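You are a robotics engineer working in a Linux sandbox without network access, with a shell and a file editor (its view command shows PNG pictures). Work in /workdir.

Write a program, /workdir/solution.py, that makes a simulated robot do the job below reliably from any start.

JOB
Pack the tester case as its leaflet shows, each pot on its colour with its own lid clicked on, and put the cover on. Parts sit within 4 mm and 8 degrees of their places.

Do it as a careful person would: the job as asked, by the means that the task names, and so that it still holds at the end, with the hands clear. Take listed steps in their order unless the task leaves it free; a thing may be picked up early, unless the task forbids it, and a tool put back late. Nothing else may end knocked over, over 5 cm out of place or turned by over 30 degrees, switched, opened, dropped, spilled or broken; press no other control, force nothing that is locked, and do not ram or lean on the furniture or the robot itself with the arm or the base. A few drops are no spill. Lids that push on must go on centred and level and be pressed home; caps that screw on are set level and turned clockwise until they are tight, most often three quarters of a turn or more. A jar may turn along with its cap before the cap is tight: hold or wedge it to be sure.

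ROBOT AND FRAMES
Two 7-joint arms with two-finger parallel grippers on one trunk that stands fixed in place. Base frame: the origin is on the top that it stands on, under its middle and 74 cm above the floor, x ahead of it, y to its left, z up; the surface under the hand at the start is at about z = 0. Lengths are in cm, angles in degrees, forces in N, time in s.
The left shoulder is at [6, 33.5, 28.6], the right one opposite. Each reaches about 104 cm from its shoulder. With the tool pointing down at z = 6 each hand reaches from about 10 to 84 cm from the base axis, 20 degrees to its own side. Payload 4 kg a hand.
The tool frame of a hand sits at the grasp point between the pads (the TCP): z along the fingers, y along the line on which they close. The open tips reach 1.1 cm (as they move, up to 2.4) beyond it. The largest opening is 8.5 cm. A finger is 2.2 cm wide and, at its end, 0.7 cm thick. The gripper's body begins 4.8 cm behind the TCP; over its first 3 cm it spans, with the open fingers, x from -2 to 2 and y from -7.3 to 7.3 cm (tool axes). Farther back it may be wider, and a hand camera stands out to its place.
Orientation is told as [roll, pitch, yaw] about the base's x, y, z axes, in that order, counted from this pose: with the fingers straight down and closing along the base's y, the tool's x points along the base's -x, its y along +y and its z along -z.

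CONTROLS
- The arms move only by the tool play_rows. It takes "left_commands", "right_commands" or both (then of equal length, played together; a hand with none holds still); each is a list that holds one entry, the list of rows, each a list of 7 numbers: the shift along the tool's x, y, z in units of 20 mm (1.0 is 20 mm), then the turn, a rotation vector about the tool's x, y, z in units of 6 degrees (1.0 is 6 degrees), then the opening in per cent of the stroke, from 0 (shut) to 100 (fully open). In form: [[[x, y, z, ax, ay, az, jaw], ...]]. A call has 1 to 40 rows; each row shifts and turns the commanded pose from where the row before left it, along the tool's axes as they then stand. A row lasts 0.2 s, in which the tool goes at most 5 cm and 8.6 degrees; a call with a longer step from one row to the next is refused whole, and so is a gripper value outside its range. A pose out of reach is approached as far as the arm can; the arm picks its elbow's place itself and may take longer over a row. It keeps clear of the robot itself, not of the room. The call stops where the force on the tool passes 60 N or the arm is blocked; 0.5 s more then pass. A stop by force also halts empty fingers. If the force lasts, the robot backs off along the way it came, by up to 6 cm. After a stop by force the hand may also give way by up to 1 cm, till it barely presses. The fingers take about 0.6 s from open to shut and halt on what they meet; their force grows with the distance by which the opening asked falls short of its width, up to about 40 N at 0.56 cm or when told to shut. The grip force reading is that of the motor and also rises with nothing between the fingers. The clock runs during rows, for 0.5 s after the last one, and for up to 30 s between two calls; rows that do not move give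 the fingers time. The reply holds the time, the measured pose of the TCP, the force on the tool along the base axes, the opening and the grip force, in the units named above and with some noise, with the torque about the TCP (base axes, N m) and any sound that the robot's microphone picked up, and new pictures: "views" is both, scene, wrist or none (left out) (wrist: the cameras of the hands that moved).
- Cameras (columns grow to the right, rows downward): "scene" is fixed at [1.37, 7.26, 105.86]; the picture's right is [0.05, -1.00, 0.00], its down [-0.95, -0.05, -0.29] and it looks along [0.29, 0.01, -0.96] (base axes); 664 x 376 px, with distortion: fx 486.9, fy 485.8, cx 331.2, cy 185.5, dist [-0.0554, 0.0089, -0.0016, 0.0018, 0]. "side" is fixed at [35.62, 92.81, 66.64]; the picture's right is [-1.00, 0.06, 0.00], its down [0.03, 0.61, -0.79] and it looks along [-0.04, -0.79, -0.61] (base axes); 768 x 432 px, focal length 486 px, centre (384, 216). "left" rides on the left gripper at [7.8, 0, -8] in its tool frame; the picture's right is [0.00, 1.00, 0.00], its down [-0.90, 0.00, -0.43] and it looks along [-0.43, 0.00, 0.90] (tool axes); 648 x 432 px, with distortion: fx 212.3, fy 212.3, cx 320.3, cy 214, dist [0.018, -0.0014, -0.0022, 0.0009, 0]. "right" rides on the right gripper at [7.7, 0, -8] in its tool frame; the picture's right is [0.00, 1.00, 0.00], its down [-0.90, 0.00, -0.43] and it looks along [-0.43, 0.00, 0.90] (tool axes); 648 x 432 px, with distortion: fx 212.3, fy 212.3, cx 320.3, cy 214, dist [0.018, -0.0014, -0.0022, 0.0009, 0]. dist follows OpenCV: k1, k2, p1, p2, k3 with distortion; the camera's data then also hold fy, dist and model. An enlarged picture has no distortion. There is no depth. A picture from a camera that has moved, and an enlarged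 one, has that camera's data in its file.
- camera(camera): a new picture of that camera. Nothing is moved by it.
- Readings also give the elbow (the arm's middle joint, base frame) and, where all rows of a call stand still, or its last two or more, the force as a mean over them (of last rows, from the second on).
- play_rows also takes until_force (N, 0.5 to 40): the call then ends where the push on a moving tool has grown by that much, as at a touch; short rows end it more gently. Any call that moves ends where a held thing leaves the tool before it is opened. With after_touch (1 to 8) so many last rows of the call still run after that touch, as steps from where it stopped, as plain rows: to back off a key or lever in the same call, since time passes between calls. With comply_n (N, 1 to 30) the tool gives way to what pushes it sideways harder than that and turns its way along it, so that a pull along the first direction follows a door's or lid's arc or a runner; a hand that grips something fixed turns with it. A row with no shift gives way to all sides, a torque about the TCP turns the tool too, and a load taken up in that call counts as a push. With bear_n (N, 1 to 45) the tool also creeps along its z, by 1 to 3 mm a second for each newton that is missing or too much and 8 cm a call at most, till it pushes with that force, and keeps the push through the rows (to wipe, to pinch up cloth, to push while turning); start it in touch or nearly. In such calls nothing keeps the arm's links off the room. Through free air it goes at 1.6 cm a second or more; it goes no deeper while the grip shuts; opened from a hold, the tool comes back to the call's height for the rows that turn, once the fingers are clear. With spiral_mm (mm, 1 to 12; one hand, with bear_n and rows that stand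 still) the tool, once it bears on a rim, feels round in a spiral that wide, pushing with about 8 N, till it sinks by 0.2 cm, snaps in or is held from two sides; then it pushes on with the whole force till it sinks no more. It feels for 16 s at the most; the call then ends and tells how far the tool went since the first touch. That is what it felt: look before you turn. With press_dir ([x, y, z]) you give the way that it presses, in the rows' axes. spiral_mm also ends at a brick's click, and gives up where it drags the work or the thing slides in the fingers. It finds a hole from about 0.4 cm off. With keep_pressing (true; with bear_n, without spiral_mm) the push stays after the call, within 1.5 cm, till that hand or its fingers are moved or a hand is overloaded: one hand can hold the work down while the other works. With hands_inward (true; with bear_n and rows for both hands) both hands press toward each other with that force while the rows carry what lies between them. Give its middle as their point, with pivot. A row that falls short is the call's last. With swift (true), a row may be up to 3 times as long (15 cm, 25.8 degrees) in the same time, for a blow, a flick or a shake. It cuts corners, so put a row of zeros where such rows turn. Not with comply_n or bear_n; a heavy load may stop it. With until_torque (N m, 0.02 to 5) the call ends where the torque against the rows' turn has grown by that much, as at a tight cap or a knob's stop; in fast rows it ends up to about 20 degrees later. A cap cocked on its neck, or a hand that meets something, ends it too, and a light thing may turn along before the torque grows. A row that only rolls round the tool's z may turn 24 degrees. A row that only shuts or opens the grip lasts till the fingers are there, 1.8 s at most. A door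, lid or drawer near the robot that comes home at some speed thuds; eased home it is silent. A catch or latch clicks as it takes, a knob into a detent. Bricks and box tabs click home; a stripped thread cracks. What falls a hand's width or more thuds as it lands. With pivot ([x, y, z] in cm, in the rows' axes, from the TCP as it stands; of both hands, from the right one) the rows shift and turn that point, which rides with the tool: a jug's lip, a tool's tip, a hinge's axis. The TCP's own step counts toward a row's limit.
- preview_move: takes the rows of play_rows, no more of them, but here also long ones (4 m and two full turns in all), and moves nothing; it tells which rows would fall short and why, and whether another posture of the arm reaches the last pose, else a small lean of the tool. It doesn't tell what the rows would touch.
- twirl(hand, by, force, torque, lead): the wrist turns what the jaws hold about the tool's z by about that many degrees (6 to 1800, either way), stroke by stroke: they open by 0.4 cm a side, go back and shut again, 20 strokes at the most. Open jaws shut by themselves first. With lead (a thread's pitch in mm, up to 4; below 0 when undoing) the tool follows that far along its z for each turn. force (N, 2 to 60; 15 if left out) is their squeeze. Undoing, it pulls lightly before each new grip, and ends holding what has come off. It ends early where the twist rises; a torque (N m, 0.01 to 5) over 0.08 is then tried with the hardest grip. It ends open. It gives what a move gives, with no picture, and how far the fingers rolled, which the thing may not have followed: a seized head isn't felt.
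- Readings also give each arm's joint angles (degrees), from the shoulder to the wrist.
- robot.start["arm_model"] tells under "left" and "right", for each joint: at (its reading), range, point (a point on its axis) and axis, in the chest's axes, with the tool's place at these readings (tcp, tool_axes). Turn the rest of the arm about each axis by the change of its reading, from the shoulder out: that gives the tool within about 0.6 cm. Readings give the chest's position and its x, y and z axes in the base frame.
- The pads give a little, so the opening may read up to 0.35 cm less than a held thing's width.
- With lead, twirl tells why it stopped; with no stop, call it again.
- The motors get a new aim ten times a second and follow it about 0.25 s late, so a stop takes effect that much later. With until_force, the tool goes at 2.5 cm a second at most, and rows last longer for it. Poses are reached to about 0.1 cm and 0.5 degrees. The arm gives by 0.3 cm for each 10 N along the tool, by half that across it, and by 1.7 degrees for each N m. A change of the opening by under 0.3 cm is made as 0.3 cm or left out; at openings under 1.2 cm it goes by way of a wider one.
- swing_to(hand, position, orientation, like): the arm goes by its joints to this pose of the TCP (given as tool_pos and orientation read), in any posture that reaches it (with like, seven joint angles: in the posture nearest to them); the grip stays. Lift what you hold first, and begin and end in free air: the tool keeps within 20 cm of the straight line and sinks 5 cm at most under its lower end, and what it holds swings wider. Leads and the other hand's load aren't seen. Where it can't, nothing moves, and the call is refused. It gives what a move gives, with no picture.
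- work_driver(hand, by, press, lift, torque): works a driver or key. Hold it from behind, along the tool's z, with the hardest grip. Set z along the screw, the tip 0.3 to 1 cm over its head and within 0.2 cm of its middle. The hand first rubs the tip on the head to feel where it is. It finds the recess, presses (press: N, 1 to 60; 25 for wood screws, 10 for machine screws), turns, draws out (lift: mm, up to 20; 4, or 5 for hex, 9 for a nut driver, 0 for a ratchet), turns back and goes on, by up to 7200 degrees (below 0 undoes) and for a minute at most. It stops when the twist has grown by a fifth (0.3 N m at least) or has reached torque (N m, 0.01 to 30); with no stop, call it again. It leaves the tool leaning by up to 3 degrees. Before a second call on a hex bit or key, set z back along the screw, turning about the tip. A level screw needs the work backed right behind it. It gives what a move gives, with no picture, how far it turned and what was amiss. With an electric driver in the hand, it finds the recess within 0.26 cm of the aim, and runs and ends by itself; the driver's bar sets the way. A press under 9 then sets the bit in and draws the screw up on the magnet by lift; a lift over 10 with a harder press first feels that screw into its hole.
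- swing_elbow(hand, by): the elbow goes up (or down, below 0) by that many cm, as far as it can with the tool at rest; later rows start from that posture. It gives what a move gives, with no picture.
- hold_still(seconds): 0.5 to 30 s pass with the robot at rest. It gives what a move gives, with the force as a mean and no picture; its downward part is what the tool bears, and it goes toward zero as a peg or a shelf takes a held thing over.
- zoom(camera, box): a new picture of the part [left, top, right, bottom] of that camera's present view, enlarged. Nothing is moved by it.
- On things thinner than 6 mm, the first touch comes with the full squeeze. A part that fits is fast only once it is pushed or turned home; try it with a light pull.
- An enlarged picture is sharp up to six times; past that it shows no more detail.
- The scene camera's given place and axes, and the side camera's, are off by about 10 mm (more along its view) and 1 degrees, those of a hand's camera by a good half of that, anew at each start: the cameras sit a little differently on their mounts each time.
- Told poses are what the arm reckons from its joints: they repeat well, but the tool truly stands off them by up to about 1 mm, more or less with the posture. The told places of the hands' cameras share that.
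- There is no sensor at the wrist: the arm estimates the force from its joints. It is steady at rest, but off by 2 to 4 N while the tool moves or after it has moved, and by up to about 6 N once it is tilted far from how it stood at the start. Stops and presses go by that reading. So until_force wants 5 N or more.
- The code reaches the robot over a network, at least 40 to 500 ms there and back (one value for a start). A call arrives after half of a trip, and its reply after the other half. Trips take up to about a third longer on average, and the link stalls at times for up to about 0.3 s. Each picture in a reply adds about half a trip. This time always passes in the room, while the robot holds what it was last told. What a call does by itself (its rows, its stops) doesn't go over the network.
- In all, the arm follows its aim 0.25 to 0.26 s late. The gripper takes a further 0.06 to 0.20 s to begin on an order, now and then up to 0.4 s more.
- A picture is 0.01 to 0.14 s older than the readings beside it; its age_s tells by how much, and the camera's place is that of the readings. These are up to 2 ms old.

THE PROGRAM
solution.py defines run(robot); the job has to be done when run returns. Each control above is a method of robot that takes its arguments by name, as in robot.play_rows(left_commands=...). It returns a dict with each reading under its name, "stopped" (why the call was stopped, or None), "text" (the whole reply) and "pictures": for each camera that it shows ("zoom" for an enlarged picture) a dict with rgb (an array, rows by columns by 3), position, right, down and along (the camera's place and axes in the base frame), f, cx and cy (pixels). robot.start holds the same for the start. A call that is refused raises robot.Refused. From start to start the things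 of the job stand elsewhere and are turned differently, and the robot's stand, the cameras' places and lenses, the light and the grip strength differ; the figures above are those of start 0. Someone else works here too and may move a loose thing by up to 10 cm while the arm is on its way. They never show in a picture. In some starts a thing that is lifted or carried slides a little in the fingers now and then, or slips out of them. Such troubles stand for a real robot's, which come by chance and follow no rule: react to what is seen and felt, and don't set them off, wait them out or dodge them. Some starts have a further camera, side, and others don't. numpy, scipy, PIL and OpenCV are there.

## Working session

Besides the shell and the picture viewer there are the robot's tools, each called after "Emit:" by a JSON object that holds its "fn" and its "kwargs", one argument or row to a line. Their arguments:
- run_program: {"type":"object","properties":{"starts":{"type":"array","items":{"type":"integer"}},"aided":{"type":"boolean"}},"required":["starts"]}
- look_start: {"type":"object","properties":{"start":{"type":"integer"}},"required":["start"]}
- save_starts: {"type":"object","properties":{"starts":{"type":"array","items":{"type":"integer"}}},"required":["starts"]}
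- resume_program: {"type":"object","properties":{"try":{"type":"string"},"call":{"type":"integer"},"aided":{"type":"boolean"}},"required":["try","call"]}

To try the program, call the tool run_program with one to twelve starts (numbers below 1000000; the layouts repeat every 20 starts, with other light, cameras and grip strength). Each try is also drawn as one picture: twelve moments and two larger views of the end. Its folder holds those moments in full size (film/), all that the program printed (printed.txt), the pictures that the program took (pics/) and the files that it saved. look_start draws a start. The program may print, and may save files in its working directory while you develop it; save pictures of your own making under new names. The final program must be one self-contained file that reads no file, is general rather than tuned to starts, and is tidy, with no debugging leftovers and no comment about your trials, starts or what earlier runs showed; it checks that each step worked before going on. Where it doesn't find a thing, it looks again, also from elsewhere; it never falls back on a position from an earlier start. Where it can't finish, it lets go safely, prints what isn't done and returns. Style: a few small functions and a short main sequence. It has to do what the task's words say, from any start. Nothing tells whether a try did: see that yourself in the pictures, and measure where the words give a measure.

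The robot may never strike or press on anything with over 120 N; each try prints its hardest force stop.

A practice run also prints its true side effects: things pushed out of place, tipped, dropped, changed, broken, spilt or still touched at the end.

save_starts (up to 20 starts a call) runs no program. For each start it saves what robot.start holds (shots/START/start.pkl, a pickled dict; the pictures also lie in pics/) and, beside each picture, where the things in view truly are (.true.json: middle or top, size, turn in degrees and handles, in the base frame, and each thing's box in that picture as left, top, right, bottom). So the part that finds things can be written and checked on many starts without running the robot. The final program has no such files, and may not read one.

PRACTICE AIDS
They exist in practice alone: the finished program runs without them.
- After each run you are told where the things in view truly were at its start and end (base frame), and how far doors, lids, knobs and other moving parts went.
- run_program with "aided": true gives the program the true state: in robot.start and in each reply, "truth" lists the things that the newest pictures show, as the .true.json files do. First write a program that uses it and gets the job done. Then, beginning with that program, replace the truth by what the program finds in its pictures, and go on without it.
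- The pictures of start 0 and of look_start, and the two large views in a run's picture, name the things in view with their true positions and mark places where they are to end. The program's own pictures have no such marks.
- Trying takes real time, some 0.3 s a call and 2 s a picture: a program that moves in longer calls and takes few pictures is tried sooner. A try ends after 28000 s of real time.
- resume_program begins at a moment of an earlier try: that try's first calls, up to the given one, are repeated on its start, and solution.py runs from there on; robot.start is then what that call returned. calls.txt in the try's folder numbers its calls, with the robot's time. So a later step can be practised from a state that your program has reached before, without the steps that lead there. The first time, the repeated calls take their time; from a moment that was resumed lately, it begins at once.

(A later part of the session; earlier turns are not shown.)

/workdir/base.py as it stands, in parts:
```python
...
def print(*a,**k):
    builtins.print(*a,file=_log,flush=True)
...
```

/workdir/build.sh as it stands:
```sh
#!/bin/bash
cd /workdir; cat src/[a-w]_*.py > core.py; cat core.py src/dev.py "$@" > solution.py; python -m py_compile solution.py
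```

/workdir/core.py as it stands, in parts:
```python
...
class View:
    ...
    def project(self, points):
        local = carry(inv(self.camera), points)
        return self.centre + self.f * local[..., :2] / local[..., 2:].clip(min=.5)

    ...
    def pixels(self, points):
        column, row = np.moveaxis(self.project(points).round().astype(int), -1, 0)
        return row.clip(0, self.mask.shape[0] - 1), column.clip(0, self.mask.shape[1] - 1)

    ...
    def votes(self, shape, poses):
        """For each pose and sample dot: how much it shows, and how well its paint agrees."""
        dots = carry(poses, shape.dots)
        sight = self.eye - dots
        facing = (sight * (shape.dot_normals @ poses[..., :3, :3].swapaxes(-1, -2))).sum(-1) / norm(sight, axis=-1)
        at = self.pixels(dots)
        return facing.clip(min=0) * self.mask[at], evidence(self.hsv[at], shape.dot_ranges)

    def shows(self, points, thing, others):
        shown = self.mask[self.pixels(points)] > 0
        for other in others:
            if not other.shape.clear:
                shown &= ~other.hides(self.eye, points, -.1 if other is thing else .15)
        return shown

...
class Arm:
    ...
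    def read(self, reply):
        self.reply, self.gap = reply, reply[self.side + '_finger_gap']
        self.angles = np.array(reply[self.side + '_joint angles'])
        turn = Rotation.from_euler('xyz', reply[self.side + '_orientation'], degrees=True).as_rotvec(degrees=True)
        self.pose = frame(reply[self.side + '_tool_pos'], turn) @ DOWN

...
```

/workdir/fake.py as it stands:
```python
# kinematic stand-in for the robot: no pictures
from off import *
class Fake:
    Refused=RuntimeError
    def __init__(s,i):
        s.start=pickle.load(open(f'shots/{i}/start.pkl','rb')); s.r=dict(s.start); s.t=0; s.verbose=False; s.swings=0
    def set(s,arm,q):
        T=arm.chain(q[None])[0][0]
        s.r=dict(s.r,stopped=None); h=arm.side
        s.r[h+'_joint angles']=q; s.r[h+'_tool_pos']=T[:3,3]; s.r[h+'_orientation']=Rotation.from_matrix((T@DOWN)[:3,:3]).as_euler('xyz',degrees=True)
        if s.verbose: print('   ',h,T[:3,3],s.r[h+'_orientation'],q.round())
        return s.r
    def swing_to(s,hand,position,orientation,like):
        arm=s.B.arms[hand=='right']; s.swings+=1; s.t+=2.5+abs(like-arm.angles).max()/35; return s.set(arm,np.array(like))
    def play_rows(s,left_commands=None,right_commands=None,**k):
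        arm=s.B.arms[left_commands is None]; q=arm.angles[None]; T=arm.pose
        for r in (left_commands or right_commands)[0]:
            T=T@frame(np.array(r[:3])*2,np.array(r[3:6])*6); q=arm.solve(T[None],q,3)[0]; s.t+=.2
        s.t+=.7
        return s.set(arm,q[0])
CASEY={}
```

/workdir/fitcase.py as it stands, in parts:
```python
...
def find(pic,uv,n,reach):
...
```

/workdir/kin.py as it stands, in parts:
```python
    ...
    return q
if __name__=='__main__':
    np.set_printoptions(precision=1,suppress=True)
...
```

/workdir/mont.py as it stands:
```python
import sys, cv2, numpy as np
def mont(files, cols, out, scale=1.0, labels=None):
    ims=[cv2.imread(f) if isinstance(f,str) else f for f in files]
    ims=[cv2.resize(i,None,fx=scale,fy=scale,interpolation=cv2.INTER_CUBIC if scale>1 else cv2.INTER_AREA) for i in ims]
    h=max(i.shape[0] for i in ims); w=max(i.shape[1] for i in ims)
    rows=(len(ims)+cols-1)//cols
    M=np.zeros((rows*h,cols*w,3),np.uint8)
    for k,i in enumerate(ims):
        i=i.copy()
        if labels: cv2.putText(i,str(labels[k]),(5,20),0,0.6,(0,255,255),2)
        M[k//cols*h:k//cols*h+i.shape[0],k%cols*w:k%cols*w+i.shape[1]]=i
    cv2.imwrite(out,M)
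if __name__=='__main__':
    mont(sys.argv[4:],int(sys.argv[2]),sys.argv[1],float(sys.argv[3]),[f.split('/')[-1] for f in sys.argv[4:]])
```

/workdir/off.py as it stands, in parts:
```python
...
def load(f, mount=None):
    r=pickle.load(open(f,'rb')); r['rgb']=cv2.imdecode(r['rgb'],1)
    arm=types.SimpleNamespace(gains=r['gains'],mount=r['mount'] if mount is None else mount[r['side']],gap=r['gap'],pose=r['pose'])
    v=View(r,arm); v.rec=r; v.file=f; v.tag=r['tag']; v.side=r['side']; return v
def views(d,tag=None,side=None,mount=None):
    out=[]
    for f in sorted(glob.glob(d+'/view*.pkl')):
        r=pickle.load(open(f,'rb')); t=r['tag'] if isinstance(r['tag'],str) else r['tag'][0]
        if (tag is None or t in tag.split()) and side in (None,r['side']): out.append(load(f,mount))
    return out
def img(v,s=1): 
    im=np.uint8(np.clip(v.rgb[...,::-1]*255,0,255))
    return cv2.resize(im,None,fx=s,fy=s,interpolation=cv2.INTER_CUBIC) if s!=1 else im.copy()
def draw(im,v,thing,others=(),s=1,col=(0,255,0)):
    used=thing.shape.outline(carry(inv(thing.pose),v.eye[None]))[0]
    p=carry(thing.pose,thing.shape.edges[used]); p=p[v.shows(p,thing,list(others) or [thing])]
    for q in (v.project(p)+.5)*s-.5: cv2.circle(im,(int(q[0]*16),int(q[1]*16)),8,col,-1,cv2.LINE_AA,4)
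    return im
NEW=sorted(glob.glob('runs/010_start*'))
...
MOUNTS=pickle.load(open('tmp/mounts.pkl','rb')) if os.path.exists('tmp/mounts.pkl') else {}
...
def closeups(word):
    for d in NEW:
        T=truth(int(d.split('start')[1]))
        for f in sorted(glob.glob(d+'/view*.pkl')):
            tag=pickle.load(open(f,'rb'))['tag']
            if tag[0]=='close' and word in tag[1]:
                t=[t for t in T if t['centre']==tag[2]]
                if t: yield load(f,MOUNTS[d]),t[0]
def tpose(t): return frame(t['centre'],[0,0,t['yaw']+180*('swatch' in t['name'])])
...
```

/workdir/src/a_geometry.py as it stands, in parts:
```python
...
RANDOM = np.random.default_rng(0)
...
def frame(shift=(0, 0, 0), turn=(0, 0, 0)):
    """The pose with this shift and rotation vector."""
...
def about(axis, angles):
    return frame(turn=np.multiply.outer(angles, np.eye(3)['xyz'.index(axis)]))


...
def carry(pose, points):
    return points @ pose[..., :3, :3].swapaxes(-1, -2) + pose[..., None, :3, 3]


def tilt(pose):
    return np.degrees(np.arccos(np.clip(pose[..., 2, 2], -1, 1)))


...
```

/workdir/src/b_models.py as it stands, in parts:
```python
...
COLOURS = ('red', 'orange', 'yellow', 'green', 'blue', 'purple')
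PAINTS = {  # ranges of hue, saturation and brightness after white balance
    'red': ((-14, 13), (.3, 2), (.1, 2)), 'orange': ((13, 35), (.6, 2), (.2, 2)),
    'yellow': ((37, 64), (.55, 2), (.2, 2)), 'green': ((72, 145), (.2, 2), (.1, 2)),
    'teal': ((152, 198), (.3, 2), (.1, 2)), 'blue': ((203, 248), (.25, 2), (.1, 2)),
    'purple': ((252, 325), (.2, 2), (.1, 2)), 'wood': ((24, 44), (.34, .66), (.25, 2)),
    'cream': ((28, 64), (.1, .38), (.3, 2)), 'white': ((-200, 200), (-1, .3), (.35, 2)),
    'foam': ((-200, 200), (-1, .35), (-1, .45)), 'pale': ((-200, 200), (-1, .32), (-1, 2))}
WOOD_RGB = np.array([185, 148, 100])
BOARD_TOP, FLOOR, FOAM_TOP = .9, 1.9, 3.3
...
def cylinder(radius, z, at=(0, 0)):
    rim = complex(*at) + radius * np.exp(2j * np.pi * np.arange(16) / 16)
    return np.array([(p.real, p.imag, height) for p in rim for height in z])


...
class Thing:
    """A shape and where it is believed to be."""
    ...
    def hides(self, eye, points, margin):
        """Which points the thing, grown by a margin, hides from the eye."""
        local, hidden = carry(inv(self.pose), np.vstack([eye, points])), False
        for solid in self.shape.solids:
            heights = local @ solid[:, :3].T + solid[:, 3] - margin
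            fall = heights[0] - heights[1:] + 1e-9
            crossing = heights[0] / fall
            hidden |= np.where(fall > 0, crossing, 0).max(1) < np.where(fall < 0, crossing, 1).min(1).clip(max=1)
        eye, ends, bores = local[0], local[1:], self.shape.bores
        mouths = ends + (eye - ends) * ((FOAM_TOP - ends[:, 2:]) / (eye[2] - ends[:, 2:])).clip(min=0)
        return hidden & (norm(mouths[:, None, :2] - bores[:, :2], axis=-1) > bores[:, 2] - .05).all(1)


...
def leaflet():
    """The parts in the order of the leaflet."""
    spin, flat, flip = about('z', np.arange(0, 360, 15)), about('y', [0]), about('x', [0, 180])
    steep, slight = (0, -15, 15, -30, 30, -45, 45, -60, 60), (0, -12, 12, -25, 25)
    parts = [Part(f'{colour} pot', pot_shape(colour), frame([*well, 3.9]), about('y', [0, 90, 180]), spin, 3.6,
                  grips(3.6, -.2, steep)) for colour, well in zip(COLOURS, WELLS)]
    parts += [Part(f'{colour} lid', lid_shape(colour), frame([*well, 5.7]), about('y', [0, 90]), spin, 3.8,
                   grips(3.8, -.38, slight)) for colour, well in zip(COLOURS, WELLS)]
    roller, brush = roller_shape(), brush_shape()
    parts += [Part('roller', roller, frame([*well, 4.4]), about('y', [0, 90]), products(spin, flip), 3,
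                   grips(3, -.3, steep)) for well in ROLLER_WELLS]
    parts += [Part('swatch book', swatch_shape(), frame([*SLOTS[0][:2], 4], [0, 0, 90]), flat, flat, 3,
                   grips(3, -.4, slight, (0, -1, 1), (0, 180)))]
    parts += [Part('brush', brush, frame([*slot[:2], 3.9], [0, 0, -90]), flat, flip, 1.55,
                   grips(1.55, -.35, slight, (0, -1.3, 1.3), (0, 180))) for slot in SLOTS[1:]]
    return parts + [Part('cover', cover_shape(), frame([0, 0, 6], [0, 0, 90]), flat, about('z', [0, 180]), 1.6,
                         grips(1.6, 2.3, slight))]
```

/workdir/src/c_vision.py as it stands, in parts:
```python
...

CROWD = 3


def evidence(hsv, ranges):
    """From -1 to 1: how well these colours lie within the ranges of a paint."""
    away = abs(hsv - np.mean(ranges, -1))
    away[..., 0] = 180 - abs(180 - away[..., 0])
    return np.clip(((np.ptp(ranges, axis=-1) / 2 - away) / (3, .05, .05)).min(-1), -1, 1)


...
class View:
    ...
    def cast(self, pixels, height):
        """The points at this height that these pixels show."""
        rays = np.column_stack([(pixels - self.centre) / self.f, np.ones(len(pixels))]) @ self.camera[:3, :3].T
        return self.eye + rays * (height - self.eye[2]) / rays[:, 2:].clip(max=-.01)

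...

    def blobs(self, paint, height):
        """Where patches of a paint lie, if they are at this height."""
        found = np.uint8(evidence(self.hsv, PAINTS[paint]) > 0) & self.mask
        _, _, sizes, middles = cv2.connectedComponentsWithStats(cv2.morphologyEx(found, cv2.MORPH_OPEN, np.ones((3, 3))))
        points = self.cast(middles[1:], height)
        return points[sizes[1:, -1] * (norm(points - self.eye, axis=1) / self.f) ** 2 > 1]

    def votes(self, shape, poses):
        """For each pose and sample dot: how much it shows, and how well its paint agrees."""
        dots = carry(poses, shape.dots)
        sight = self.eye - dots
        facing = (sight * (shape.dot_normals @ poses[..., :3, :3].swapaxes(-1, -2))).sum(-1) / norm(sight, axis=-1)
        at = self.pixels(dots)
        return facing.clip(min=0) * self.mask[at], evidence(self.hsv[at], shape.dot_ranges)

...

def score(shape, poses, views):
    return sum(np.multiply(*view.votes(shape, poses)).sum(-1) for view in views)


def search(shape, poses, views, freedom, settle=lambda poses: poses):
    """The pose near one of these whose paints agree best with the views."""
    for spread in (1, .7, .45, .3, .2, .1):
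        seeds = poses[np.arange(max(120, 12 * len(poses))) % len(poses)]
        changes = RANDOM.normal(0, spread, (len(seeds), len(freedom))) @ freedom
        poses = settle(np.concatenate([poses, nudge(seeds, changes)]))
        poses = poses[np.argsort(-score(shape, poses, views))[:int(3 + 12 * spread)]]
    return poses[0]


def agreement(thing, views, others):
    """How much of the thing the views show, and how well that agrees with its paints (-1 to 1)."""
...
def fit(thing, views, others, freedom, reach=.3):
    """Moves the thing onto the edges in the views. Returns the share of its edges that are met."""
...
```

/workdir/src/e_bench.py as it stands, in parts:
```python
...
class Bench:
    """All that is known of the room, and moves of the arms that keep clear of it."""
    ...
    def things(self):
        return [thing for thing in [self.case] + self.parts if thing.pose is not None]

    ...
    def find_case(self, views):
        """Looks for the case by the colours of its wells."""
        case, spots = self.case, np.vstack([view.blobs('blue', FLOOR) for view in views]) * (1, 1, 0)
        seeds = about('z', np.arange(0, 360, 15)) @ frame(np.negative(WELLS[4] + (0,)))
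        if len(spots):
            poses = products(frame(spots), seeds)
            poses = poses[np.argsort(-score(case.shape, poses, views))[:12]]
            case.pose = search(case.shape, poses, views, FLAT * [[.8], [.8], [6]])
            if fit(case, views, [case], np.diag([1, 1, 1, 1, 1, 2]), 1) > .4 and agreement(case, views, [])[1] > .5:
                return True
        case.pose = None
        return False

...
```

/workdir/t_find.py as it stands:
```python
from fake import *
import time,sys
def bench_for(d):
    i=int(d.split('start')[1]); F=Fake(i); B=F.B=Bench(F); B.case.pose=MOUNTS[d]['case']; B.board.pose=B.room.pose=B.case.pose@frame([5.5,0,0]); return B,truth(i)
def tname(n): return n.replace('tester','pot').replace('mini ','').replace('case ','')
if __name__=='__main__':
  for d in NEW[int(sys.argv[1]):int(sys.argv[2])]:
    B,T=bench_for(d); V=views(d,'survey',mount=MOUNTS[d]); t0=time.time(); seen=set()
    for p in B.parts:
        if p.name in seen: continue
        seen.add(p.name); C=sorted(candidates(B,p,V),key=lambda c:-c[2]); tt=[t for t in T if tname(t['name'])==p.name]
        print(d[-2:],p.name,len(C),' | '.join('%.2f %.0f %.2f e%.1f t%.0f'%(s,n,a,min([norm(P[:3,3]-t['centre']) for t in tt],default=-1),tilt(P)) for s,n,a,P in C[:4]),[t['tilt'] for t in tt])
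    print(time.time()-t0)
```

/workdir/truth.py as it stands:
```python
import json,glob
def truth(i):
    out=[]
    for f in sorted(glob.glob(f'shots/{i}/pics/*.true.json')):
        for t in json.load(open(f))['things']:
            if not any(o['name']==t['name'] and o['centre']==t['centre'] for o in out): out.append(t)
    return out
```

View /workdir/tmp/a.png

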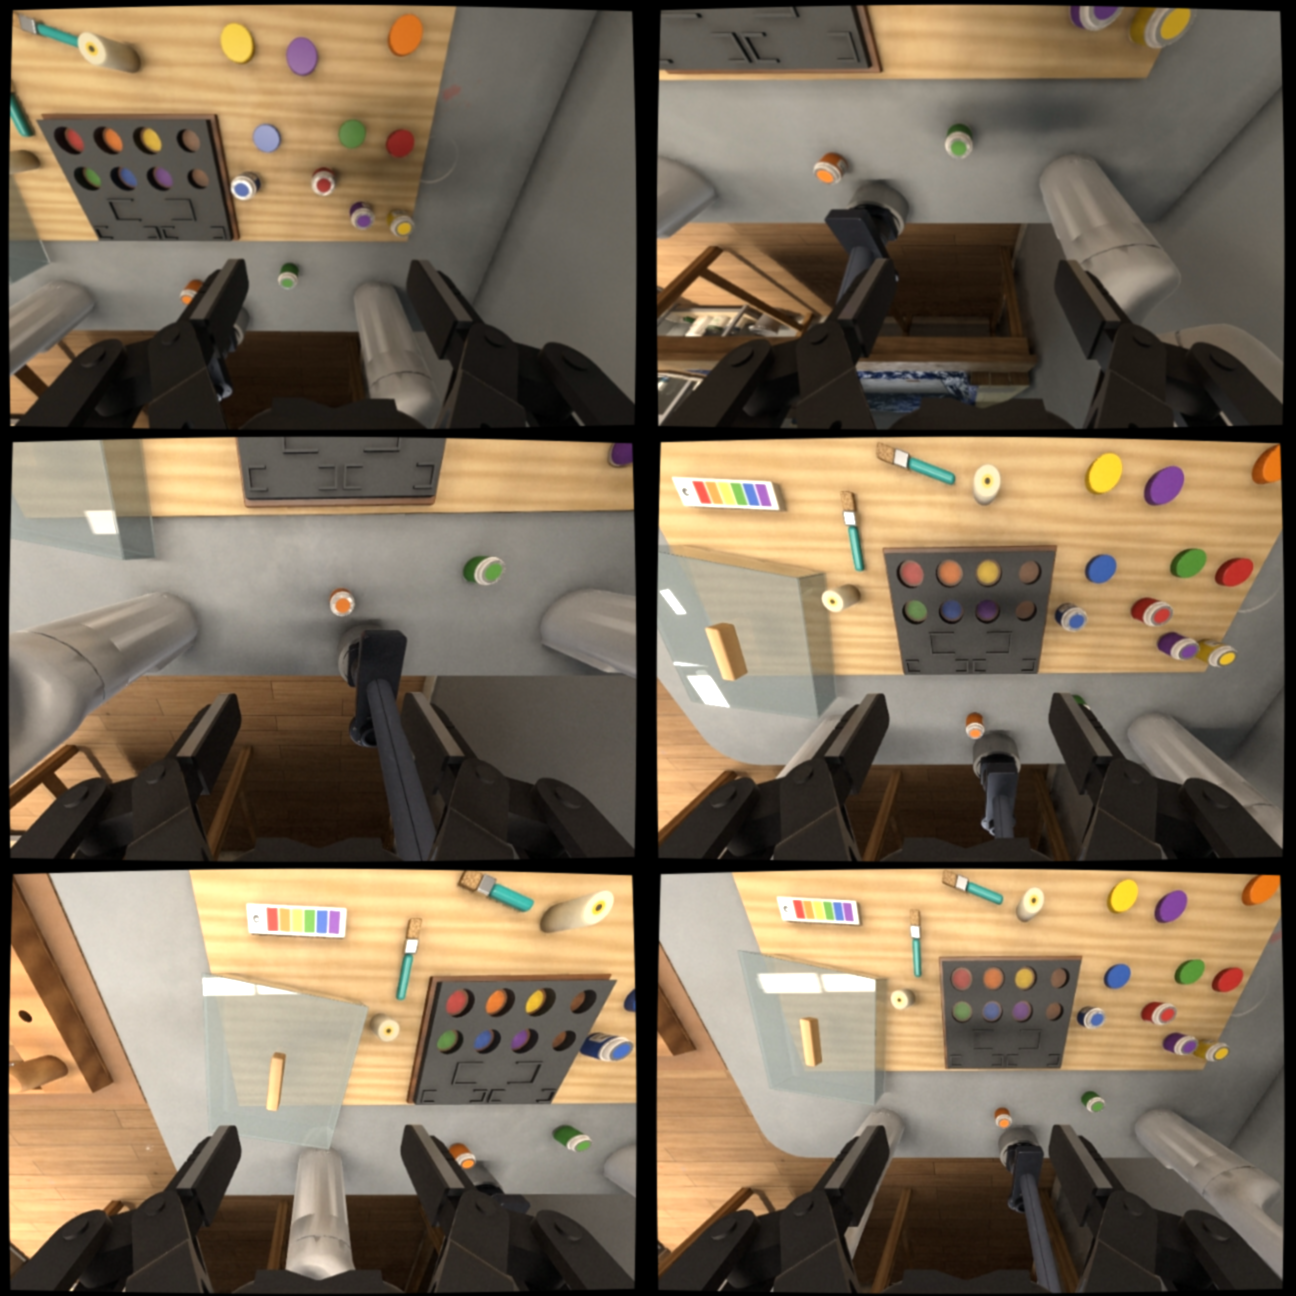

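```bash
cd /workdir && cat > t_paint.py <<'E'
from t_find import *
S={}
for d in NEW:
    B,T=bench_for(d); V=views(d,'survey close first',mount=MOUNTS[d]); shapes={p.name:p.shape for p in B.parts}
    th=[Thing(tname(t['name']),shapes[tname(t['name'])],tpose(t)) for t in T if t['tilt']<1]
    for t in th+[B.case]:
        for v in V:
            w,_=v.votes(t.shape,t.pose); pts=carry(t.pose,t.shape.dots); w=w*v.shows(pts,t,[o for o in th if o is not t and norm(o.pose[:3,3]-t.pose[:3,3])<15]+[t])
            hsv=v.hsv[v.pixels(pts)]
            for p in set(t.shape.dot_paints):
                for top in (0,1):
                    k=(t.shape.dot_paints==p)&(w>.2)&((t.shape.dot_normals[:,2]>.7)==top)
                    if k.sum()>=3:
                        h=hsv[k].copy(); h[:,0]=(h[:,0]+30)%360-30
                        S.setdefault((t.name,p,top),[]).append(np.r_[np.median(h,0),v.f/norm(v.eye-t.pose[:3,3])])
for k in sorted(S):
    a=np.array(S[k]); q=[2,10,50,90,98]
    print('%-12s %-7s %d'%k,'%3d'%len(a),'H',np.percentile(a[:,0],q).round().astype(int),'S',np.percentile(a[:,1],q).round(2),'V',np.percentile(a[:,2],q).round(2))
E
python t_paint.py
```

```text
blue pot     blue    0  49 H [ 28  30 224 237 241] S [0.11 0.16 0.28 0.43 0.52] V [0.23 0.27 0.34 0.53 0.59]
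blue pot     blue    1  45 H [221 222 223 225 226] S [0.39 0.43 0.53 0.59 0.62] V [0.53 0.61 0.67 0.76 0.8 ]
blue pot     white   0  53 H [28 29 31 33 34] S [0.12 0.15 0.19 0.22 0.24] V [0.51 0.57 0.71 0.9  0.99]
blue pot     white   1  53 H [14 29 31 33 35] S [0.02 0.09 0.14 0.19 0.2 ] V [0.01 0.32 0.72 0.91 1.02]
brush        teal    0 133 H [ 36  60 147 167 171] S [0.19 0.22 0.35 0.5  0.55] V [0.28 0.33 0.51 0.68 0.88]
brush        teal    1 133 H [114 166 169 172 174] S [0.31 0.38 0.5  0.59 0.63] V [0.   0.51 0.67 0.78 0.92]
brush        wood    0 116 H [30 31 32 33 35] S [0.16 0.4  0.51 0.58 0.66] V [0.29 0.35 0.54 0.76 0.88]
brush        wood    1 124 H [32 32 33 33 34] S [0.47 0.48 0.5  0.51 0.53] V [0.53 0.59 0.74 0.88 0.95]
case         blue    1  52 H [224 224 226 230 232] S [0.27 0.31 0.42 0.52 0.56] V [0.33 0.39 0.46 0.55 0.59]
case         foam    0  50 H [18 20 25 34 36] S [0.11 0.18 0.28 0.38 0.42] V [0.07 0.11 0.15 0.21 0.25]
case         foam    1  81 H [29 35 38 44 50] S [0.06 0.07 0.1  0.13 0.13] V [0.26 0.29 0.34 0.4  0.47]
case         green   1  58 H [80 89 95 98 99] S [0.35 0.36 0.44 0.5  0.52] V [0.38 0.4  0.46 0.56 0.59]
case         orange  1  53 H [21 21 23 24 25] S [0.57 0.6  0.68 0.76 0.78] V [0.59 0.63 0.73 0.84 0.93]
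case         purple  1  51 H [277 280 286 292 297] S [0.27 0.3  0.37 0.45 0.48] V [0.21 0.27 0.43 0.49 0.52]
case         red     1  56 H [ 3  4  5  7 15] S [0.29 0.5  0.61 0.65 0.68] V [0.45 0.54 0.65 0.75 0.8 ]
case         yellow  1  54 H [41 42 43 44 45] S [0.6  0.61 0.67 0.77 0.77] V [0.6  0.63 0.74 0.85 0.91]
cover        pale    1  52 H [42 42 43 50 59] S [0.09 0.09 0.16 0.17 0.18] V [0.61 0.64 0.74 0.86 0.98]
cover        wood    0  34 H [32 32 32 33 34] S [0.4  0.43 0.49 0.54 0.56] V [0.55 0.58 0.67 0.86 0.96]
cover        wood    1  41 H [31 32 33 34 37] S [0.4  0.41 0.44 0.46 0.46] V [0.83 0.91 1.03 1.18 1.27]
green lid    green   0  32 H [61 62 77 88 93] S [0.52 0.53 0.6  0.65 0.66] V [0.25 0.28 0.35 0.44 0.48]
green lid    green   1  46 H [ 89  93  98 100 101] S [0.39 0.4  0.58 0.61 0.62] V [0.42 0.49 0.57 0.66 0.7 ]
green pot    green   0  60 H [ 41  45  87  99 100] S [0.15 0.22 0.45 0.57 0.6 ] V [0.21 0.24 0.34 0.49 0.59]
green pot    green   1  54 H [ 90  96  98 100 102] S [0.27 0.39 0.51 0.56 0.57] V [0.43 0.52 0.59 0.71 0.74]
green pot    white   0  60 H [33 33 35 42 44] S [0.1  0.16 0.18 0.24 0.26] V [0.47 0.57 0.7  0.87 0.93]
green pot    white   1  60 H [32 34 45 60 70] S [0.09 0.13 0.17 0.22 0.26] V [0.14 0.51 0.64 0.86 0.9 ]
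orange lid   orange  0  32 H [23 24 26 27 27] S [0.76 0.77 0.83 0.88 0.89] V [0.29 0.41 0.59 0.76 0.81]
orange lid   orange  1  38 H [18 25 26 27 28] S [0.52 0.77 0.86 0.89 0.9 ] V [0.21 0.42 0.89 1.08 1.12]
orange pot   orange  0  57 H [22 23 25 28 29] S [0.2  0.29 0.67 0.82 0.86] V [0.35 0.41 0.5  0.69 0.75]
orange pot   orange  1  56 H [23 24 25 27 28] S [0.61 0.68 0.75 0.81 0.83] V [0.32 0.87 1.04 1.22 1.36]
orange pot   white   0  61 H [27 28 30 33 52] S [0.07 0.16 0.21 0.27 0.41] V [0.39 0.61 0.74 0.91 1.  ]
orange pot   white   1  58 H [25 26 28 34 40] S [0.1  0.15 0.24 0.32 0.33] V [0.68 0.73 0.82 1.   1.26]
purple pot   purple  0  53 H [ 15  20 279 297 303] S [0.13 0.16 0.33 0.48 0.5 ] V [0.24 0.27 0.35 0.5  0.69]
purple pot   purple  1  44 H [277 279 282 285 289] S [0.29 0.36 0.46 0.52 0.53] V [0.44 0.49 0.57 0.71 0.76]
purple pot   white   0  53 H [24 27 30 32 33] S [0.1  0.14 0.17 0.24 0.42] V [0.4  0.53 0.71 0.86 1.  ]
purple pot   white   1  50 H [ 11  21  29  46 280] S [0.09 0.12 0.15 0.19 0.23] V [0.5  0.55 0.65 0.84 0.96]
red lid      red     0  23 H [ 7  8 11 16 17] S [0.67 0.71 0.76 0.79 0.8 ] V [0.39 0.4  0.49 0.53 0.56]
red lid      red     1  31 H [3 3 3 4 5] S [0.61 0.68 0.76 0.78 0.78] V [0.5  0.57 0.67 0.79 0.81]
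red pot      red     0  45 H [ 5  6 11 21 26] S [0.31 0.42 0.61 0.76 0.79] V [0.26 0.35 0.48 0.55 0.64]
red pot      red     1  37 H [2 3 4 5 5] S [0.44 0.65 0.71 0.73 0.76] V [0.27 0.56 0.72 0.81 0.93]
red pot      white   0  42 H [21 26 29 32 33] S [0.16 0.18 0.24 0.29 0.45] V [0.33 0.5  0.69 0.8  0.94]
red pot      white   1  39 H [19 21 25 31 34] S [0.14 0.18 0.26 0.33 0.36] V [0.27 0.49 0.67 0.82 0.92]
roller       cream   0 132 H [34 35 36 39 43] S [0.16 0.25 0.32 0.4  0.46] V [0.42 0.51 0.69 1.01 1.15]
roller       cream   1 122 H [38 39 41 43 46] S [0.2  0.23 0.27 0.3  0.34] V [0.34 0.8  1.02 1.15 1.28]
roller       yellow  1 119 H [ 0 40 42 44 48] S [0.   0.44 0.58 0.71 0.75] V [0.   0.8  1.01 1.13 1.29]
swatch book  blue    1  54 H [221 221 222 224 224] S [0.43 0.46 0.55 0.59 0.61] V [0.54 0.65 0.81 0.92 1.05]
swatch book  green   1  54 H [ 83  94  97  99 101] S [0.38 0.48 0.52 0.54 0.55] V [0.49 0.61 0.75 0.85 0.94]
swatch book  orange  1  53 H [25 25 27 30 31] S [0.57 0.61 0.76 0.79 0.81] V [0.89 0.99 1.13 1.27 1.38]
swatch book  purple  1  56 H [280 281 283 286 287] S [0.38 0.4  0.45 0.49 0.51] V [0.55 0.61 0.74 0.86 1.02]
swatch book  red     1  53 H [3 3 4 5 6] S [0.61 0.64 0.67 0.7  0.71] V [0.76 0.85 1.   1.13 1.23]
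swatch book  white   1  52 H [33 34 35 67 98] S [0.03 0.06 0.14 0.17 0.18] V [0.93 1.02 1.14 1.27 1.37]
swatch book  yellow  1  51 H [45 45 47 54 58] S [0.5  0.55 0.72 0.78 0.78] V [0.94 1.01 1.15 1.29 1.39]
yellow lid   yellow  0  44 H [ 0 38 42 44 45] S [0.   0.68 0.77 0.82 0.85] V [0.   0.49 0.66 0.84 1.06]
yellow lid   yellow  1  50 H [43 44 45 47 48] S [0.64 0.66 0.79 0.83 0.84] V [0.81 0.9  1.04 1.16 1.2 ]
yellow pot   white   0  49 H [32 33 34 37 39] S [0.16 0.18 0.23 0.27 0.32] V [0.42 0.51 0.67 0.81 0.98]
yellow pot   white   1  48 H [32 35 38 41 42] S [0.15 0.17 0.29 0.36 0.39] V [0.45 0.52 0.65 0.79 0.96]
yellow pot   yellow  0  48 H [32 37 41 44 45] S [0.32 0.48 0.69 0.8  0.83] V [0.33 0.4  0.53 0.67 0.85]
yellow pot   yellow  1  45 H [38 44 45 46 46] S [0.56 0.69 0.78 0.81 0.82] V [0.56 0.7  0.9  1.05 1.14]
```

```bash
cd /workdir && python - <<'E'
from off import *
from mont import mont
ims=[]
for v,t in list(closeups('tester'))[:24]:
    c=v.project(np.array([t['centre']]))[0].astype(int); r=int(3.6*v.f/norm(v.eye-t['centre']))
    im=cv2.getRectSubPix(img(v),(2*r,2*r),tuple(map(float,c))); ims.append(cv2.resize(im,(200,200),interpolation=cv2.INTER_AREA))
mont(ims,6,'tmp/a.png')
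E
```

```text
(no output)
```

View /workdir/tmp/a.png

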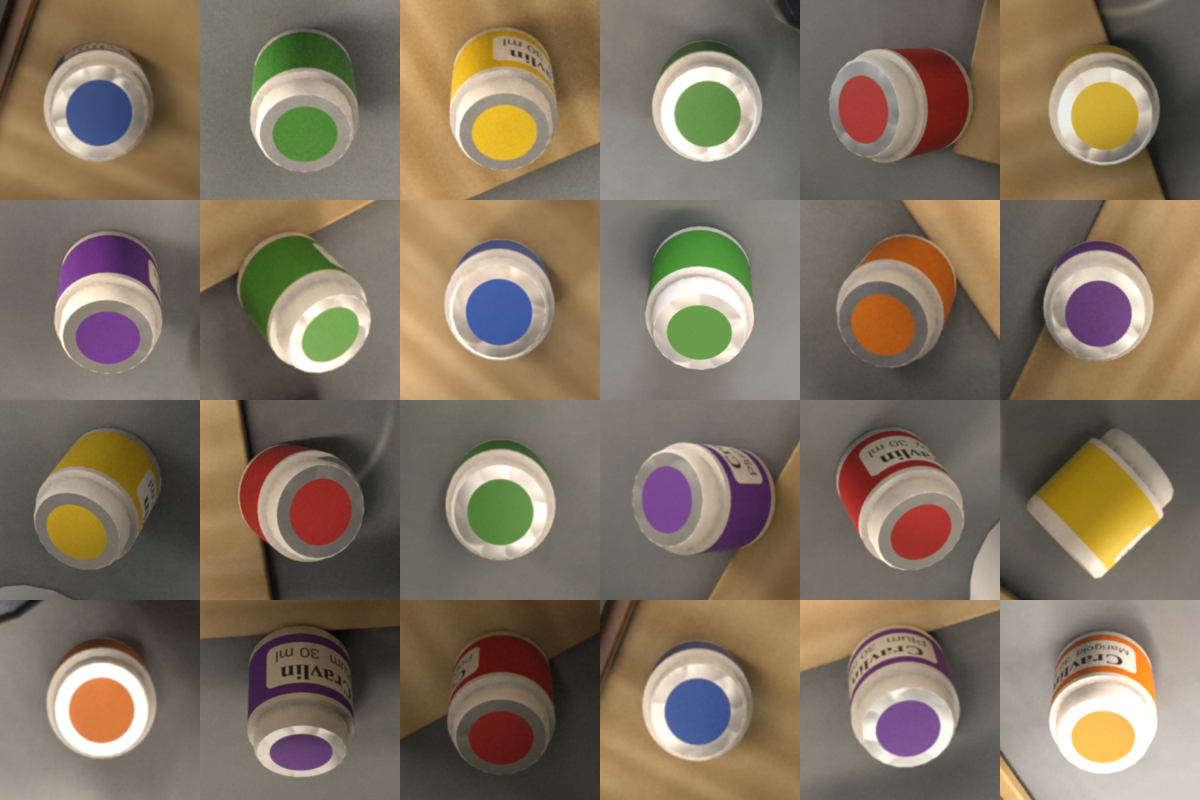

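```bash
cd /workdir && python - <<'E'
import re
s=open('src/b_models.py').read()
a=s.index("PAINTS = {"); b=s.index("WOOD_RGB")
s=s[:a]+'''PAINTS = {  # ranges of hue, saturation and brightness after white balance
    'red': ((-14, 17), (.3, 2), (.1, 2)), 'orange': ((15, 35), (.57, 2), (.2, 2)),
    'yellow': ((36, 64), (.45, 2), (.2, 2)), 'green': ((62, 145), (.2, 2), (.1, 2)),
    'teal': ((135, 198), (.22, 2), (.1, 2)), 'blue': ((203, 250), (.15, 2), (.1, 2)),
    'purple': ((252, 335), (.15, 2), (.1, 2)), 'wood': ((24, 44), (.34, .66), (.25, 2)),
    'cream': ((32, 56), (.16, .42), (.35, 2)), 'white': ((-200, 200), (-1, .38), (.3, 2)),
    'foam': ((-200, 200), (-1, .35), (-1, .52)), 'pale': ((-200, 200), (-1, .32), (-1, 2))}
'''+s[b:]
s=s.replace('''        local, hidden = carry(inv(self.pose), np.vstack([eye, points])), False
        for solid in self.shape.solids:''','''        local, hidden = carry(inv(self.pose), np.vstack([eye, points])), np.zeros(len(points), bool)
        if all(norm(np.cross(local[0], local[1:]), axis=1) > (self.shape.radius + 1) * norm(local[1:] - local[0], axis=1)):
            return hidden
        for solid in self.shape.solids:''')
s=s.replace("frame([*well, 5.7]), about('y', [0, 90]), spin, 3.8,","frame([*well, 5.7]), flat, spin, 3.8,")
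open('src/b_models.py','w').write(s)
E
cat > src/f_finding.py <<'E'


# ---------------------------------------------------------------- finding the parts

YAWS = about('z', np.arange(0, 360, 20))
SURE = .8


def ground(bench, points):
    """The height of what lies under these points."""
    heights = np.zeros(points.shape[:-1])
    for thing, half, top in ((bench.board, (16.5, 42.5), BOARD_TOP), (bench.case, (9.5, 11.3), FOAM_TOP)):
        if thing.pose is not None:
            heights[(abs(carry(inv(thing.pose), points)[..., :2]) < half).all(-1)] = top
    return heights


def settled(bench, part, poses):
    """The poses, raised or lowered till the part touches the ground."""
    corners, poses = carry(poses, part.shape.corners), poses.copy()
    poses[..., 2, 3] += (ground(bench, corners) - corners[..., 2]).max(-1)
    return poses


def refit(bench, part, poses, views, spread=1.):
    """The pose near these that fits the views best, and how sure it is (up to 2)."""
    shape, trial = part.shape, copy.copy(part)
    others = [thing for thing in bench.things() if thing is not part] + [trial]
    turn = 25 / shape.radius
    tip = turn * (np.ptp(ground(bench, poses[0, :3, 3] + (shape.radius + spread / 2) * cylinder(1, (0,)))) > 0)
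    trial.pose = search(shape, poses, views, np.diag([.7, .7, 0, tip, tip, turn]) * spread, lambda poses: settled(bench, part, poses))
    support = fit(trial, views, others, np.diag([.3, .3, .01 + tip / 100, tip / 2, tip / 2, turn / 2]))
    shown, agreed = agreement(trial, views, others)
    return trial.pose, (support + agreed) * shown / (shown + 2)


def on_table(bench, point):
    x, y, _ = point - bench.board.pose[:3, 3]
    return point[0] > -3 and x < 18 and abs(y) < 56


def candidates(bench, part, views):
    """Poses in which the views show a part like this one, and how sure they are."""
    shape, spots, guesses = part.shape, [], []
    key = shape.dots[shape.dot_paints == shape.key].mean(0)
    height = (shape.corners[:, 2].max() + key[2]) / 2 - shape.corners[:, 2].min()
    for view in views:
        pixels = view.blobs(shape.key)
        for spot in view.cast(pixels, ground(bench, view.cast(pixels, height + 2))[:, None] + height):
            if on_table(bench, spot) and all(norm(spot - other) > 1.2 for other in spots):
                spots.append(spot)
    for spot, rest in itertools.product(spots, part.rests):
        jitter = RANDOM.normal(0, .6, (4 * len(YAWS), 3))
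        poses = settled(bench, part, frame(spot + jitter) @ np.tile(YAWS, (4, 1, 1)) @ rest @ frame(-key))
        seeing = [view for view in views if view.mask[view.pixels(spot)]]
        scores = score(shape, poses, seeing)
        guesses.append((scores.max(), poses[np.argsort(-scores)[:4]], seeing))
    guesses.sort(key=lambda guess: -guess[0])
    found = []
    for best, poses, seeing in guesses:
        if best > 0 and len(found) < 7 and not any(sure > 1.3 and norm(pose - poses[0]) < 3 for pose, sure in found):
            found.append(refit(bench, part, poses, seeing))
    return found
E
python - <<'E'
s=open('/workdir/src/c_vision.py').read()
a=s.index("    def blobs("); b=s.index("    def votes(")
s=s[:a]+'''    def blobs(self, paint):
        """The middle pixels of the patches of a paint."""
        found = np.uint8(evidence(self.hsv, PAINTS[paint]) > .3) & self.mask
        _, _, sizes, middles = cv2.connectedComponentsWithStats(cv2.morphologyEx(found, cv2.MORPH_OPEN, np.ones((3, 3))))
        return middles[1:][sizes[1:, -1] * (norm(self.cast(middles[1:], 2) - self.eye, axis=1) / self.f) ** 2 > 1]

'''+s[b:]
a=s.index("def score("); b=s.index("def search(")
s=s[:a]+'''def score(shape, poses, views):
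    """How well the paints agree with the views in each pose; low poses are the likelier."""
    weights, votes = np.concatenate([view.votes(shape, poses) for view in views], -1)
    return (weights * votes).sum(-1) / (weights.sum(-1) + 15) - poses[..., 2, 3] * HEAVY


'''+s[b:]
s=s.replace("CROWD = 3\n","CROWD = 3\nHEAVY = 0\n")
open('/workdir/src/c_vision.py','w').write(s)
s=open('/workdir/src/e_bench.py').read()
s=s.replace("np.vstack([view.blobs('blue', FLOOR) for view in views])","np.vstack([view.cast(view.blobs('blue'), FLOOR) for view in views])")
open('/workdir/src/e_bench.py','w').write(s)
E
./build.sh; cat > t_find.py <<'E'
from fake import *
import time,sys
def bench_for(d):
    i=int(d.split('start')[1]); F=Fake(i); B=F.B=Bench(F); B.case.pose=MOUNTS[d]['case']; B.board.pose=B.room.pose=B.case.pose@frame([5.5,0,0]); return B,truth(i)
def tname(n): return n.replace('tester','pot').replace('mini ','').replace('case ','')
def one(d):
    B,T=bench_for(d); V=views(d,'survey',mount=MOUNTS[d]); t0=time.time(); seen=set(); out=[]
    for p in B.parts:
        if p.name in seen: continue
        seen.add(p.name); t1=time.time(); C=sorted(candidates(B,p,V),key=lambda c:-c[1]); tt=[t for t in T if tname(t['name'])==p.name]
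        out.append((d[14:],p.name,time.time()-t1,[(s,min([norm(P[:3,3]-t['centre']) for t in tt],default=-1),tilt(P),P) for P,s in C],tt))
    return out
if __name__=='__main__':
  from multiprocessing import Pool
  cv2.setNumThreads(1)
  R=sum(Pool(2).map(one,NEW[int(sys.argv[1]):int(sys.argv[2])]),[]); pickle.dump(R,open('tmp/find.pkl','wb'))
  for d,n,t,C,tt in R:
      if len(sys.argv)>3: print(d,n,'%.1fs'%t,len(C),' | '.join('%.2f e%.1f t%.0f'%c[:3] for c in C[:4]),[t['tilt'] for t in tt])
  for n in dict.fromkeys(r[1] for r in R):
      rr=[r for r in R if r[1]==n]; good=[];bad=[];err=[];terr=[]
      for d,_,t,C,tt in rr:
          for x in tt or [None]:
              c=[c for c in C if x is None or norm(c[3][:3,3]-x['centre'])<1.2]
              good.append(c[0][0] if c else -1)
              if c and x: err.append(norm(c[0][3][:3,3]-x['centre'])); terr.append(abs(min(c[0][2],180-c[0][2] if n=='roller' else 999)-x['tilt']))
          bad.append(max([c[0] for c in C if (c[1]>2.5 if tt else norm((c[3]-C[0][3])[:3,3])>2.5)],default=-1))
      print('%-12s %.1fs'%(n,np.mean([r[2] for r in rr])),'true',np.sort(good)[:4],np.median(good).round(2),'false',np.sort(bad)[-3:],'err',np.sort(err)[-2:],'tilt',np.sort(terr)[-3:].round())
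E
export OMP_NUM_THREADS=1 OPENBLAS_NUM_THREADS=1; time python t_find.py 0 12
```

```text
red pot      0.7s true [0.54 0.82 0.96 1.  ] 1.19 false [1.23 1.24 1.26] err [0.63 0.81] tilt [ 5. 17. 25.]
orange pot   1.3s true [0.4  1.08 1.13 1.16] 1.26 false [1.08 1.13 1.23] err [0.41 0.53] tilt [4. 5. 7.]
yellow pot   1.0s true [0.82 0.92 1.   1.03] 1.19 false [0.99 1.06 1.07] err [0.83 0.85] tilt [18. 24. 29.]
green pot    1.3s true [0.96 1.15 1.26 1.53] 1.55 false [1.02 1.05 1.33] err [0.74 0.87] tilt [13. 24. 90.]
blue pot     0.8s true [0.8  0.97 0.99 1.03] 1.18 false [1.04 1.06 1.22] err [0.31 0.4 ] tilt [0. 0. 0.]
purple pot   1.3s true [1.15 1.18 1.18 1.19] 1.32 false [1.09 1.12 1.19] err [0.38 0.41] tilt [  9.  93. 107.]
red lid      0.5s true [1.42 1.73 1.76 1.77] 1.78 false [0.89 0.99 1.44] err [0.46 0.76] tilt [3. 3. 4.]
orange lid   0.3s true [1.49 1.5  1.56 1.62] 1.76 false [0.74 1.02 1.15] err [0.24 0.42] tilt [4. 6. 6.]
yellow lid   0.4s true [1.66 1.71 1.73 1.74] 1.78 false [1.1  1.2  1.25] err [0.16 0.22] tilt [0. 0. 2.]
green lid    0.5s true [1.75 1.76 1.76 1.78] 1.79 false [0.94 0.96 1.24] err [0.19 0.2 ] tilt [0. 0. 3.]
blue lid     0.3s true [0.98 1.27 1.38 1.44] 1.55 false [0.29 0.59 0.62] err [] tilt []
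purple lid   0.3s true [1.08 1.62 1.66 1.73] 1.76 false [0.74 0.75 0.92] err [] tilt []
roller       1.7s true [-1. -1. -1. -1.] 1.29 false [1.04 1.08 1.25] err [0.24 0.98] tilt [ 3.  4. 32.]
swatch book  0.2s true [1.48 1.57 1.6  1.61] 1.69 false [-1 -1 -1] err [0.24 0.4 ] tilt [6. 7. 7.]
brush        0.3s true [-1. -1. -1. -1.] 1.44 false [1.72 1.77 1.81] err [0.55 0.67] tilt [ 9. 10. 17.]
cover        1.1s true [1.33 1.34 1.35 1.4 ] 1.43 false [0.99 1.   1.01] err [0.98 1.05] tilt [4. 5. 6.]
real	1m14.048s
user	2m22.726s
sys	0m2.900s
```

```bash
cd /workdir && python - <<'E'
from t_find import *
R=pickle.load(open('tmp/find.pkl','rb'))
for d,n,t,C,tt in R:
    if not tt: continue
    prob=False
    for x in tt:
        c=[c for c in C if norm(c[3][:3,3]-x['centre'])<1.2]
        if not c or c[0][0]<.9 or abs(min(c[0][2],180-c[0][2] if n=='roller' else 999)-x['tilt'])>12: prob=True
    if prob: print(d,n,' | '.join('%.2f %s t%.0f'%(c[0],c[3][:3,3].round(1),c[2]) for c in C[:4]),[(x['centre'],x['tilt']) for x in tt])
E
```

```text
10 yellow pot 1.25 [ 25.4 -34.6   3.4] t24 | 0.78 [ 24.3 -37.8   3.3] t160 | 0.72 [ 26.3 -36.3   3.4] t132 | 0.55 [ 48.6 -11.1   2.7] t90 [([25.7, -34.3, 2.9], 0)]
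12 red pot 1.01 [ 38.  -29.3   2.5] t154 | 0.84 [39.4 23.3  5. ] t88 | 0.84 [ 38.4 -26.5   3.2] t14 | 0.78 [ 39.1 -26.2   2.9] t79 [([27.2, -11.5, 2.9], 0)]
13 yellow pot 1.17 [ 29.2 -26.9   3.4] t18 | 1.09 [ 29.2 -27.    3.4] t18 | 1.06 [ 29.5 -26.7   2.8] t96 | 1.05 [ 29.4 -26.8   2.8] t96 [([29.5, -26.3, 2.9], 0)]
13 brush 1.81 [49.8 21.8  1.5] t4 | 1.80 [45.5 30.4  1.5] t0 [([45.7, 26.8, 1.5], 0), ([50.1, 25.6, 1.5], 0)]
14 red pot 1.26 [ 23.  -35.8   3.5] t25 | 1.14 [ 45.3 -40.5   2.5] t149 | 1.09 [ 45.9 -38.7   2.7] t43 | 1.06 [ 46.  -37.6   3.2] t76 [([23.1, -35.2, 2.9], 0)]
14 roller 1.40 [51.3 -8.6  3.6] t4 | 1.16 [52.4  4.9  3.8] t32 | 1.08 [37.4 35.8  2.4] t90 | 1.08 [24.9 30.8  2.4] t90 [([51.3, -8.7, 3.4], 0), ([51.5, 4.9, 3.4], 0)]
14 brush 1.77 [48.4 25.   1.8] t8 | 1.40 [40.6 20.3  1.8] t8 [([37.1, 21.6, 1.5], 0), ([48.4, 25.2, 1.5], 0)]
16 yellow pot 1.20 [ 26.9 -36.8   3.3] t16 | 1.07 [53.3  1.2  2.8] t112 | 0.86 [ 27.5 -36.9   3.3] t122 | 0.83 [ 23.7 -39.6   2.5] t147 [([26.9, -36.6, 2.9], 0)]
16 green pot 0.96 [  3.4 -13.4   1.8] t90 | 0.94 [  3.4 -13.3   1.8] t90 | 0.89 [  3.3 -13.4   1.8] t90 | 0.59 [  3.7 -13.1   2. ] t180 [([3.1, -14.0, 2.0], 0)]
16 roller 1.06 [52.1 10.7  3.8] t27 | 1.04 [38.4 20.9  2.4] t90 | 0.98 [34.5 22.1  2.4] t90 | 0.97 [42.2 20.   2.5] t91 [([51.4, 1.6, 3.4], 0), ([50.6, 9.9, 3.4], 0)]
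19 blue pot 0.99 [41.8 -6.4  2.7] t90 | 0.99 [41.8 -6.4  2.7] t90 | 0.81 [41.8 -6.4  2.9] t180 | 0.80 [35.6 -3.   2.9] t0 [([35.7, -2.9, 2.9], 0)]
19 purple pot 1.33 [ 19.  -17.5   2.2] t112 | 1.00 [ 18.7 -19.9   2.5] t150 | 0.89 [ 49.7 -13.2   2.7] t90 | 0.88 [ 15.4 -19.    2.5] t151 [([19.0, -17.8, 2.4], 19)]
19 brush 1.72 [50.9 30.6  1.5] t4 | 1.42 [45.6 26.7  1.5] t0 [([45.7, 26.8, 1.5], 0), ([50.7, 26.8, 1.5], 0)]
2 red pot 1.26 [ 22.3 -32.1   3.4] t17 | 1.24 [ 22.2 -32.1   3.3] t16 | 1.09 [ 39.4 -33.6   2.6] t24 | 1.07 [ 40.5 -35.5   2.5] t148 [([22.0, -31.8, 2.9], 0)]
2 orange pot 0.92 [29.9 50.8  3.4] t145 | 0.90 [28.7 50.1  3.3] t131 | 0.81 [11.4 16.6  2.5] t151 | 0.74 [ 28.9 -24.2   2.7] t90 [([7.0, 6.3, 2.0], 0)]
2 yellow pot 0.82 [ 26.1 -18.8   2.9] t0 | 0.67 [ 26.1 -18.8   2.9] t0 | 0.58 [42.8 -9.   2.7] t90 | 0.57 [42.8 -9.   2.7] t90 [([26.2, -18.6, 2.9], 0)]
2 green pot 1.15 [ 18.  -25.7   3.3] t13 | 1.08 [ 18.  -25.6   3.2] t9 | 1.01 [ 18.  -25.3   3.2] t11 | 0.86 [ 16.7 -25.4   3.1] t114 [([18.0, -25.3, 2.9], 0)]
2 roller 1.25 [34.2 38.4  2.4] t90 | 1.22 [34.2 38.4  2.4] t90 | 1.13 [33.4 40.   2.4] t90 | 1.07 [34.  38.4  2.4] t90 [([43.2, 8.3, 3.4], 0), ([41.6, 1.3, 3.4], 0)]
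2 brush 1.68 [45.7 25.5  1.8] t6 | 1.51 [32.5 26.3  1.7] t4 [([29.8, 28.7, 1.5], 0), ([45.7, 21.8, 1.5], 0)]
3 green pot 1.26 [ 21.8 -26.2   3.5] t24 | 0.98 [ 21.7 -25.7   3.1] t111 | 0.96 [ 19.  -25.4   2.5] t144 | 0.94 [ 19.2 -26.5   2.5] t152 [([22.3, -25.8, 2.9], 0)]
3 purple pot 1.15 [18.7 -8.1  2.5] t127 | 1.07 [17.8 -7.8  2.5] t21 | 1.03 [18.7 -6.9  2.5] t145 | 0.93 [18.7 -7.6  2.5] t149 [([19.0, -8.2, 2.4], 20)]
3 brush 1.81 [50.5 21.8  1.8] t5 | 1.46 [46.8 22.6  1.5] t0 [([46.2, 19.0, 1.5], 0), ([50.7, 21.8, 1.5], 0)]
5 yellow pot 1.34 [ 31.1 -25.2   3.5] t29 | 0.92 [52.4 -4.5  3.4] t55 | 0.84 [ 31.4 -23.7   2.9] t180 | 0.83 [ 31.1 -27.5   3.2] t157 [([31.3, -24.6, 2.9], 0)]
5 brush 1.60 [52.   4.4  2. ] t10 | 1.53 [45.4 26.8  1.9] t17 [([45.7, 26.8, 1.5], 0), ([52.2, 4.0, 1.5], 0)]
7 red pot 1.23 [ 46.1 -30.9   2.5] t148 | 1.08 [48.1 57.8  3.4] t152 | 0.88 [ 44.5 -28.5   2.6] t28 | 0.84 [ 40.8 -24.3   3.2] t13 [([29.4, -10.8, 2.9], 0)]
7 brush 1.77 [45.7 30.7  1.6] t6 | 1.72 [51.1 38.6  1.5] t2 [([45.7, 26.8, 1.5], 0), ([50.6, 34.7, 1.5], 0)]
9 yellow pot 1.06 [52.6 37.6  3.3] t124 | 1.00 [ 30.7 -25.2   3.3] t15 | 0.92 [ 32.2 -28.2   2.9] t149 | 0.92 [ 33.6 -28.3   2.7] t150 [([30.8, -25.0, 2.9], 0)]
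```

```bash
cd /workdir && cat > t_crop.py <<'E'
from t_find import *
from mont import mont
def crops(d,c,things=(),tags='survey',n=3,r=4.5,size=150):
    V=views('runs/010_start%s'%d,tags,mount=MOUNTS['runs/010_start%s'%d]); ims=[]; c=np.array([c],float)
    for v in sorted([v for v in V if v.mask[v.pixels(c)][0]],key=lambda v:norm(v.eye-c))[:n]:
        k=size/(2*r*v.f/norm(v.eye-c)); im=img(v,k)
        for t in things: draw(im,v,t,s=k)
        ims.append(cv2.getRectSubPix(im,(size,size),tuple(map(float,(v.project(c)[0]+.5)*k-.5))))
    return ims+[np.zeros((size,size,3),np.uint8)]*(n-len(ims))
if __name__=='__main__':
    ims=[]
    for d,c in [(12,[27.2,-11.5,2.9]),(2,[7,6.3,2]),(7,[29.4,-10.8,2.9]),(16,[3.1,-14,2]),(19,[19,-17.8,2.4]),(2,[43.2,8.3,3.4]),(2,[41.6,1.3,3.4]),(16,[51.4,1.6,3.4]),(10,[25.7,-34.3,2.9]),(5,[31.3,-24.6,2.9])]: ims+=crops(d,c,n=4)
    mont(ims,8,'tmp/a.png')
E
python t_crop.py
```

```text
(no output)
```

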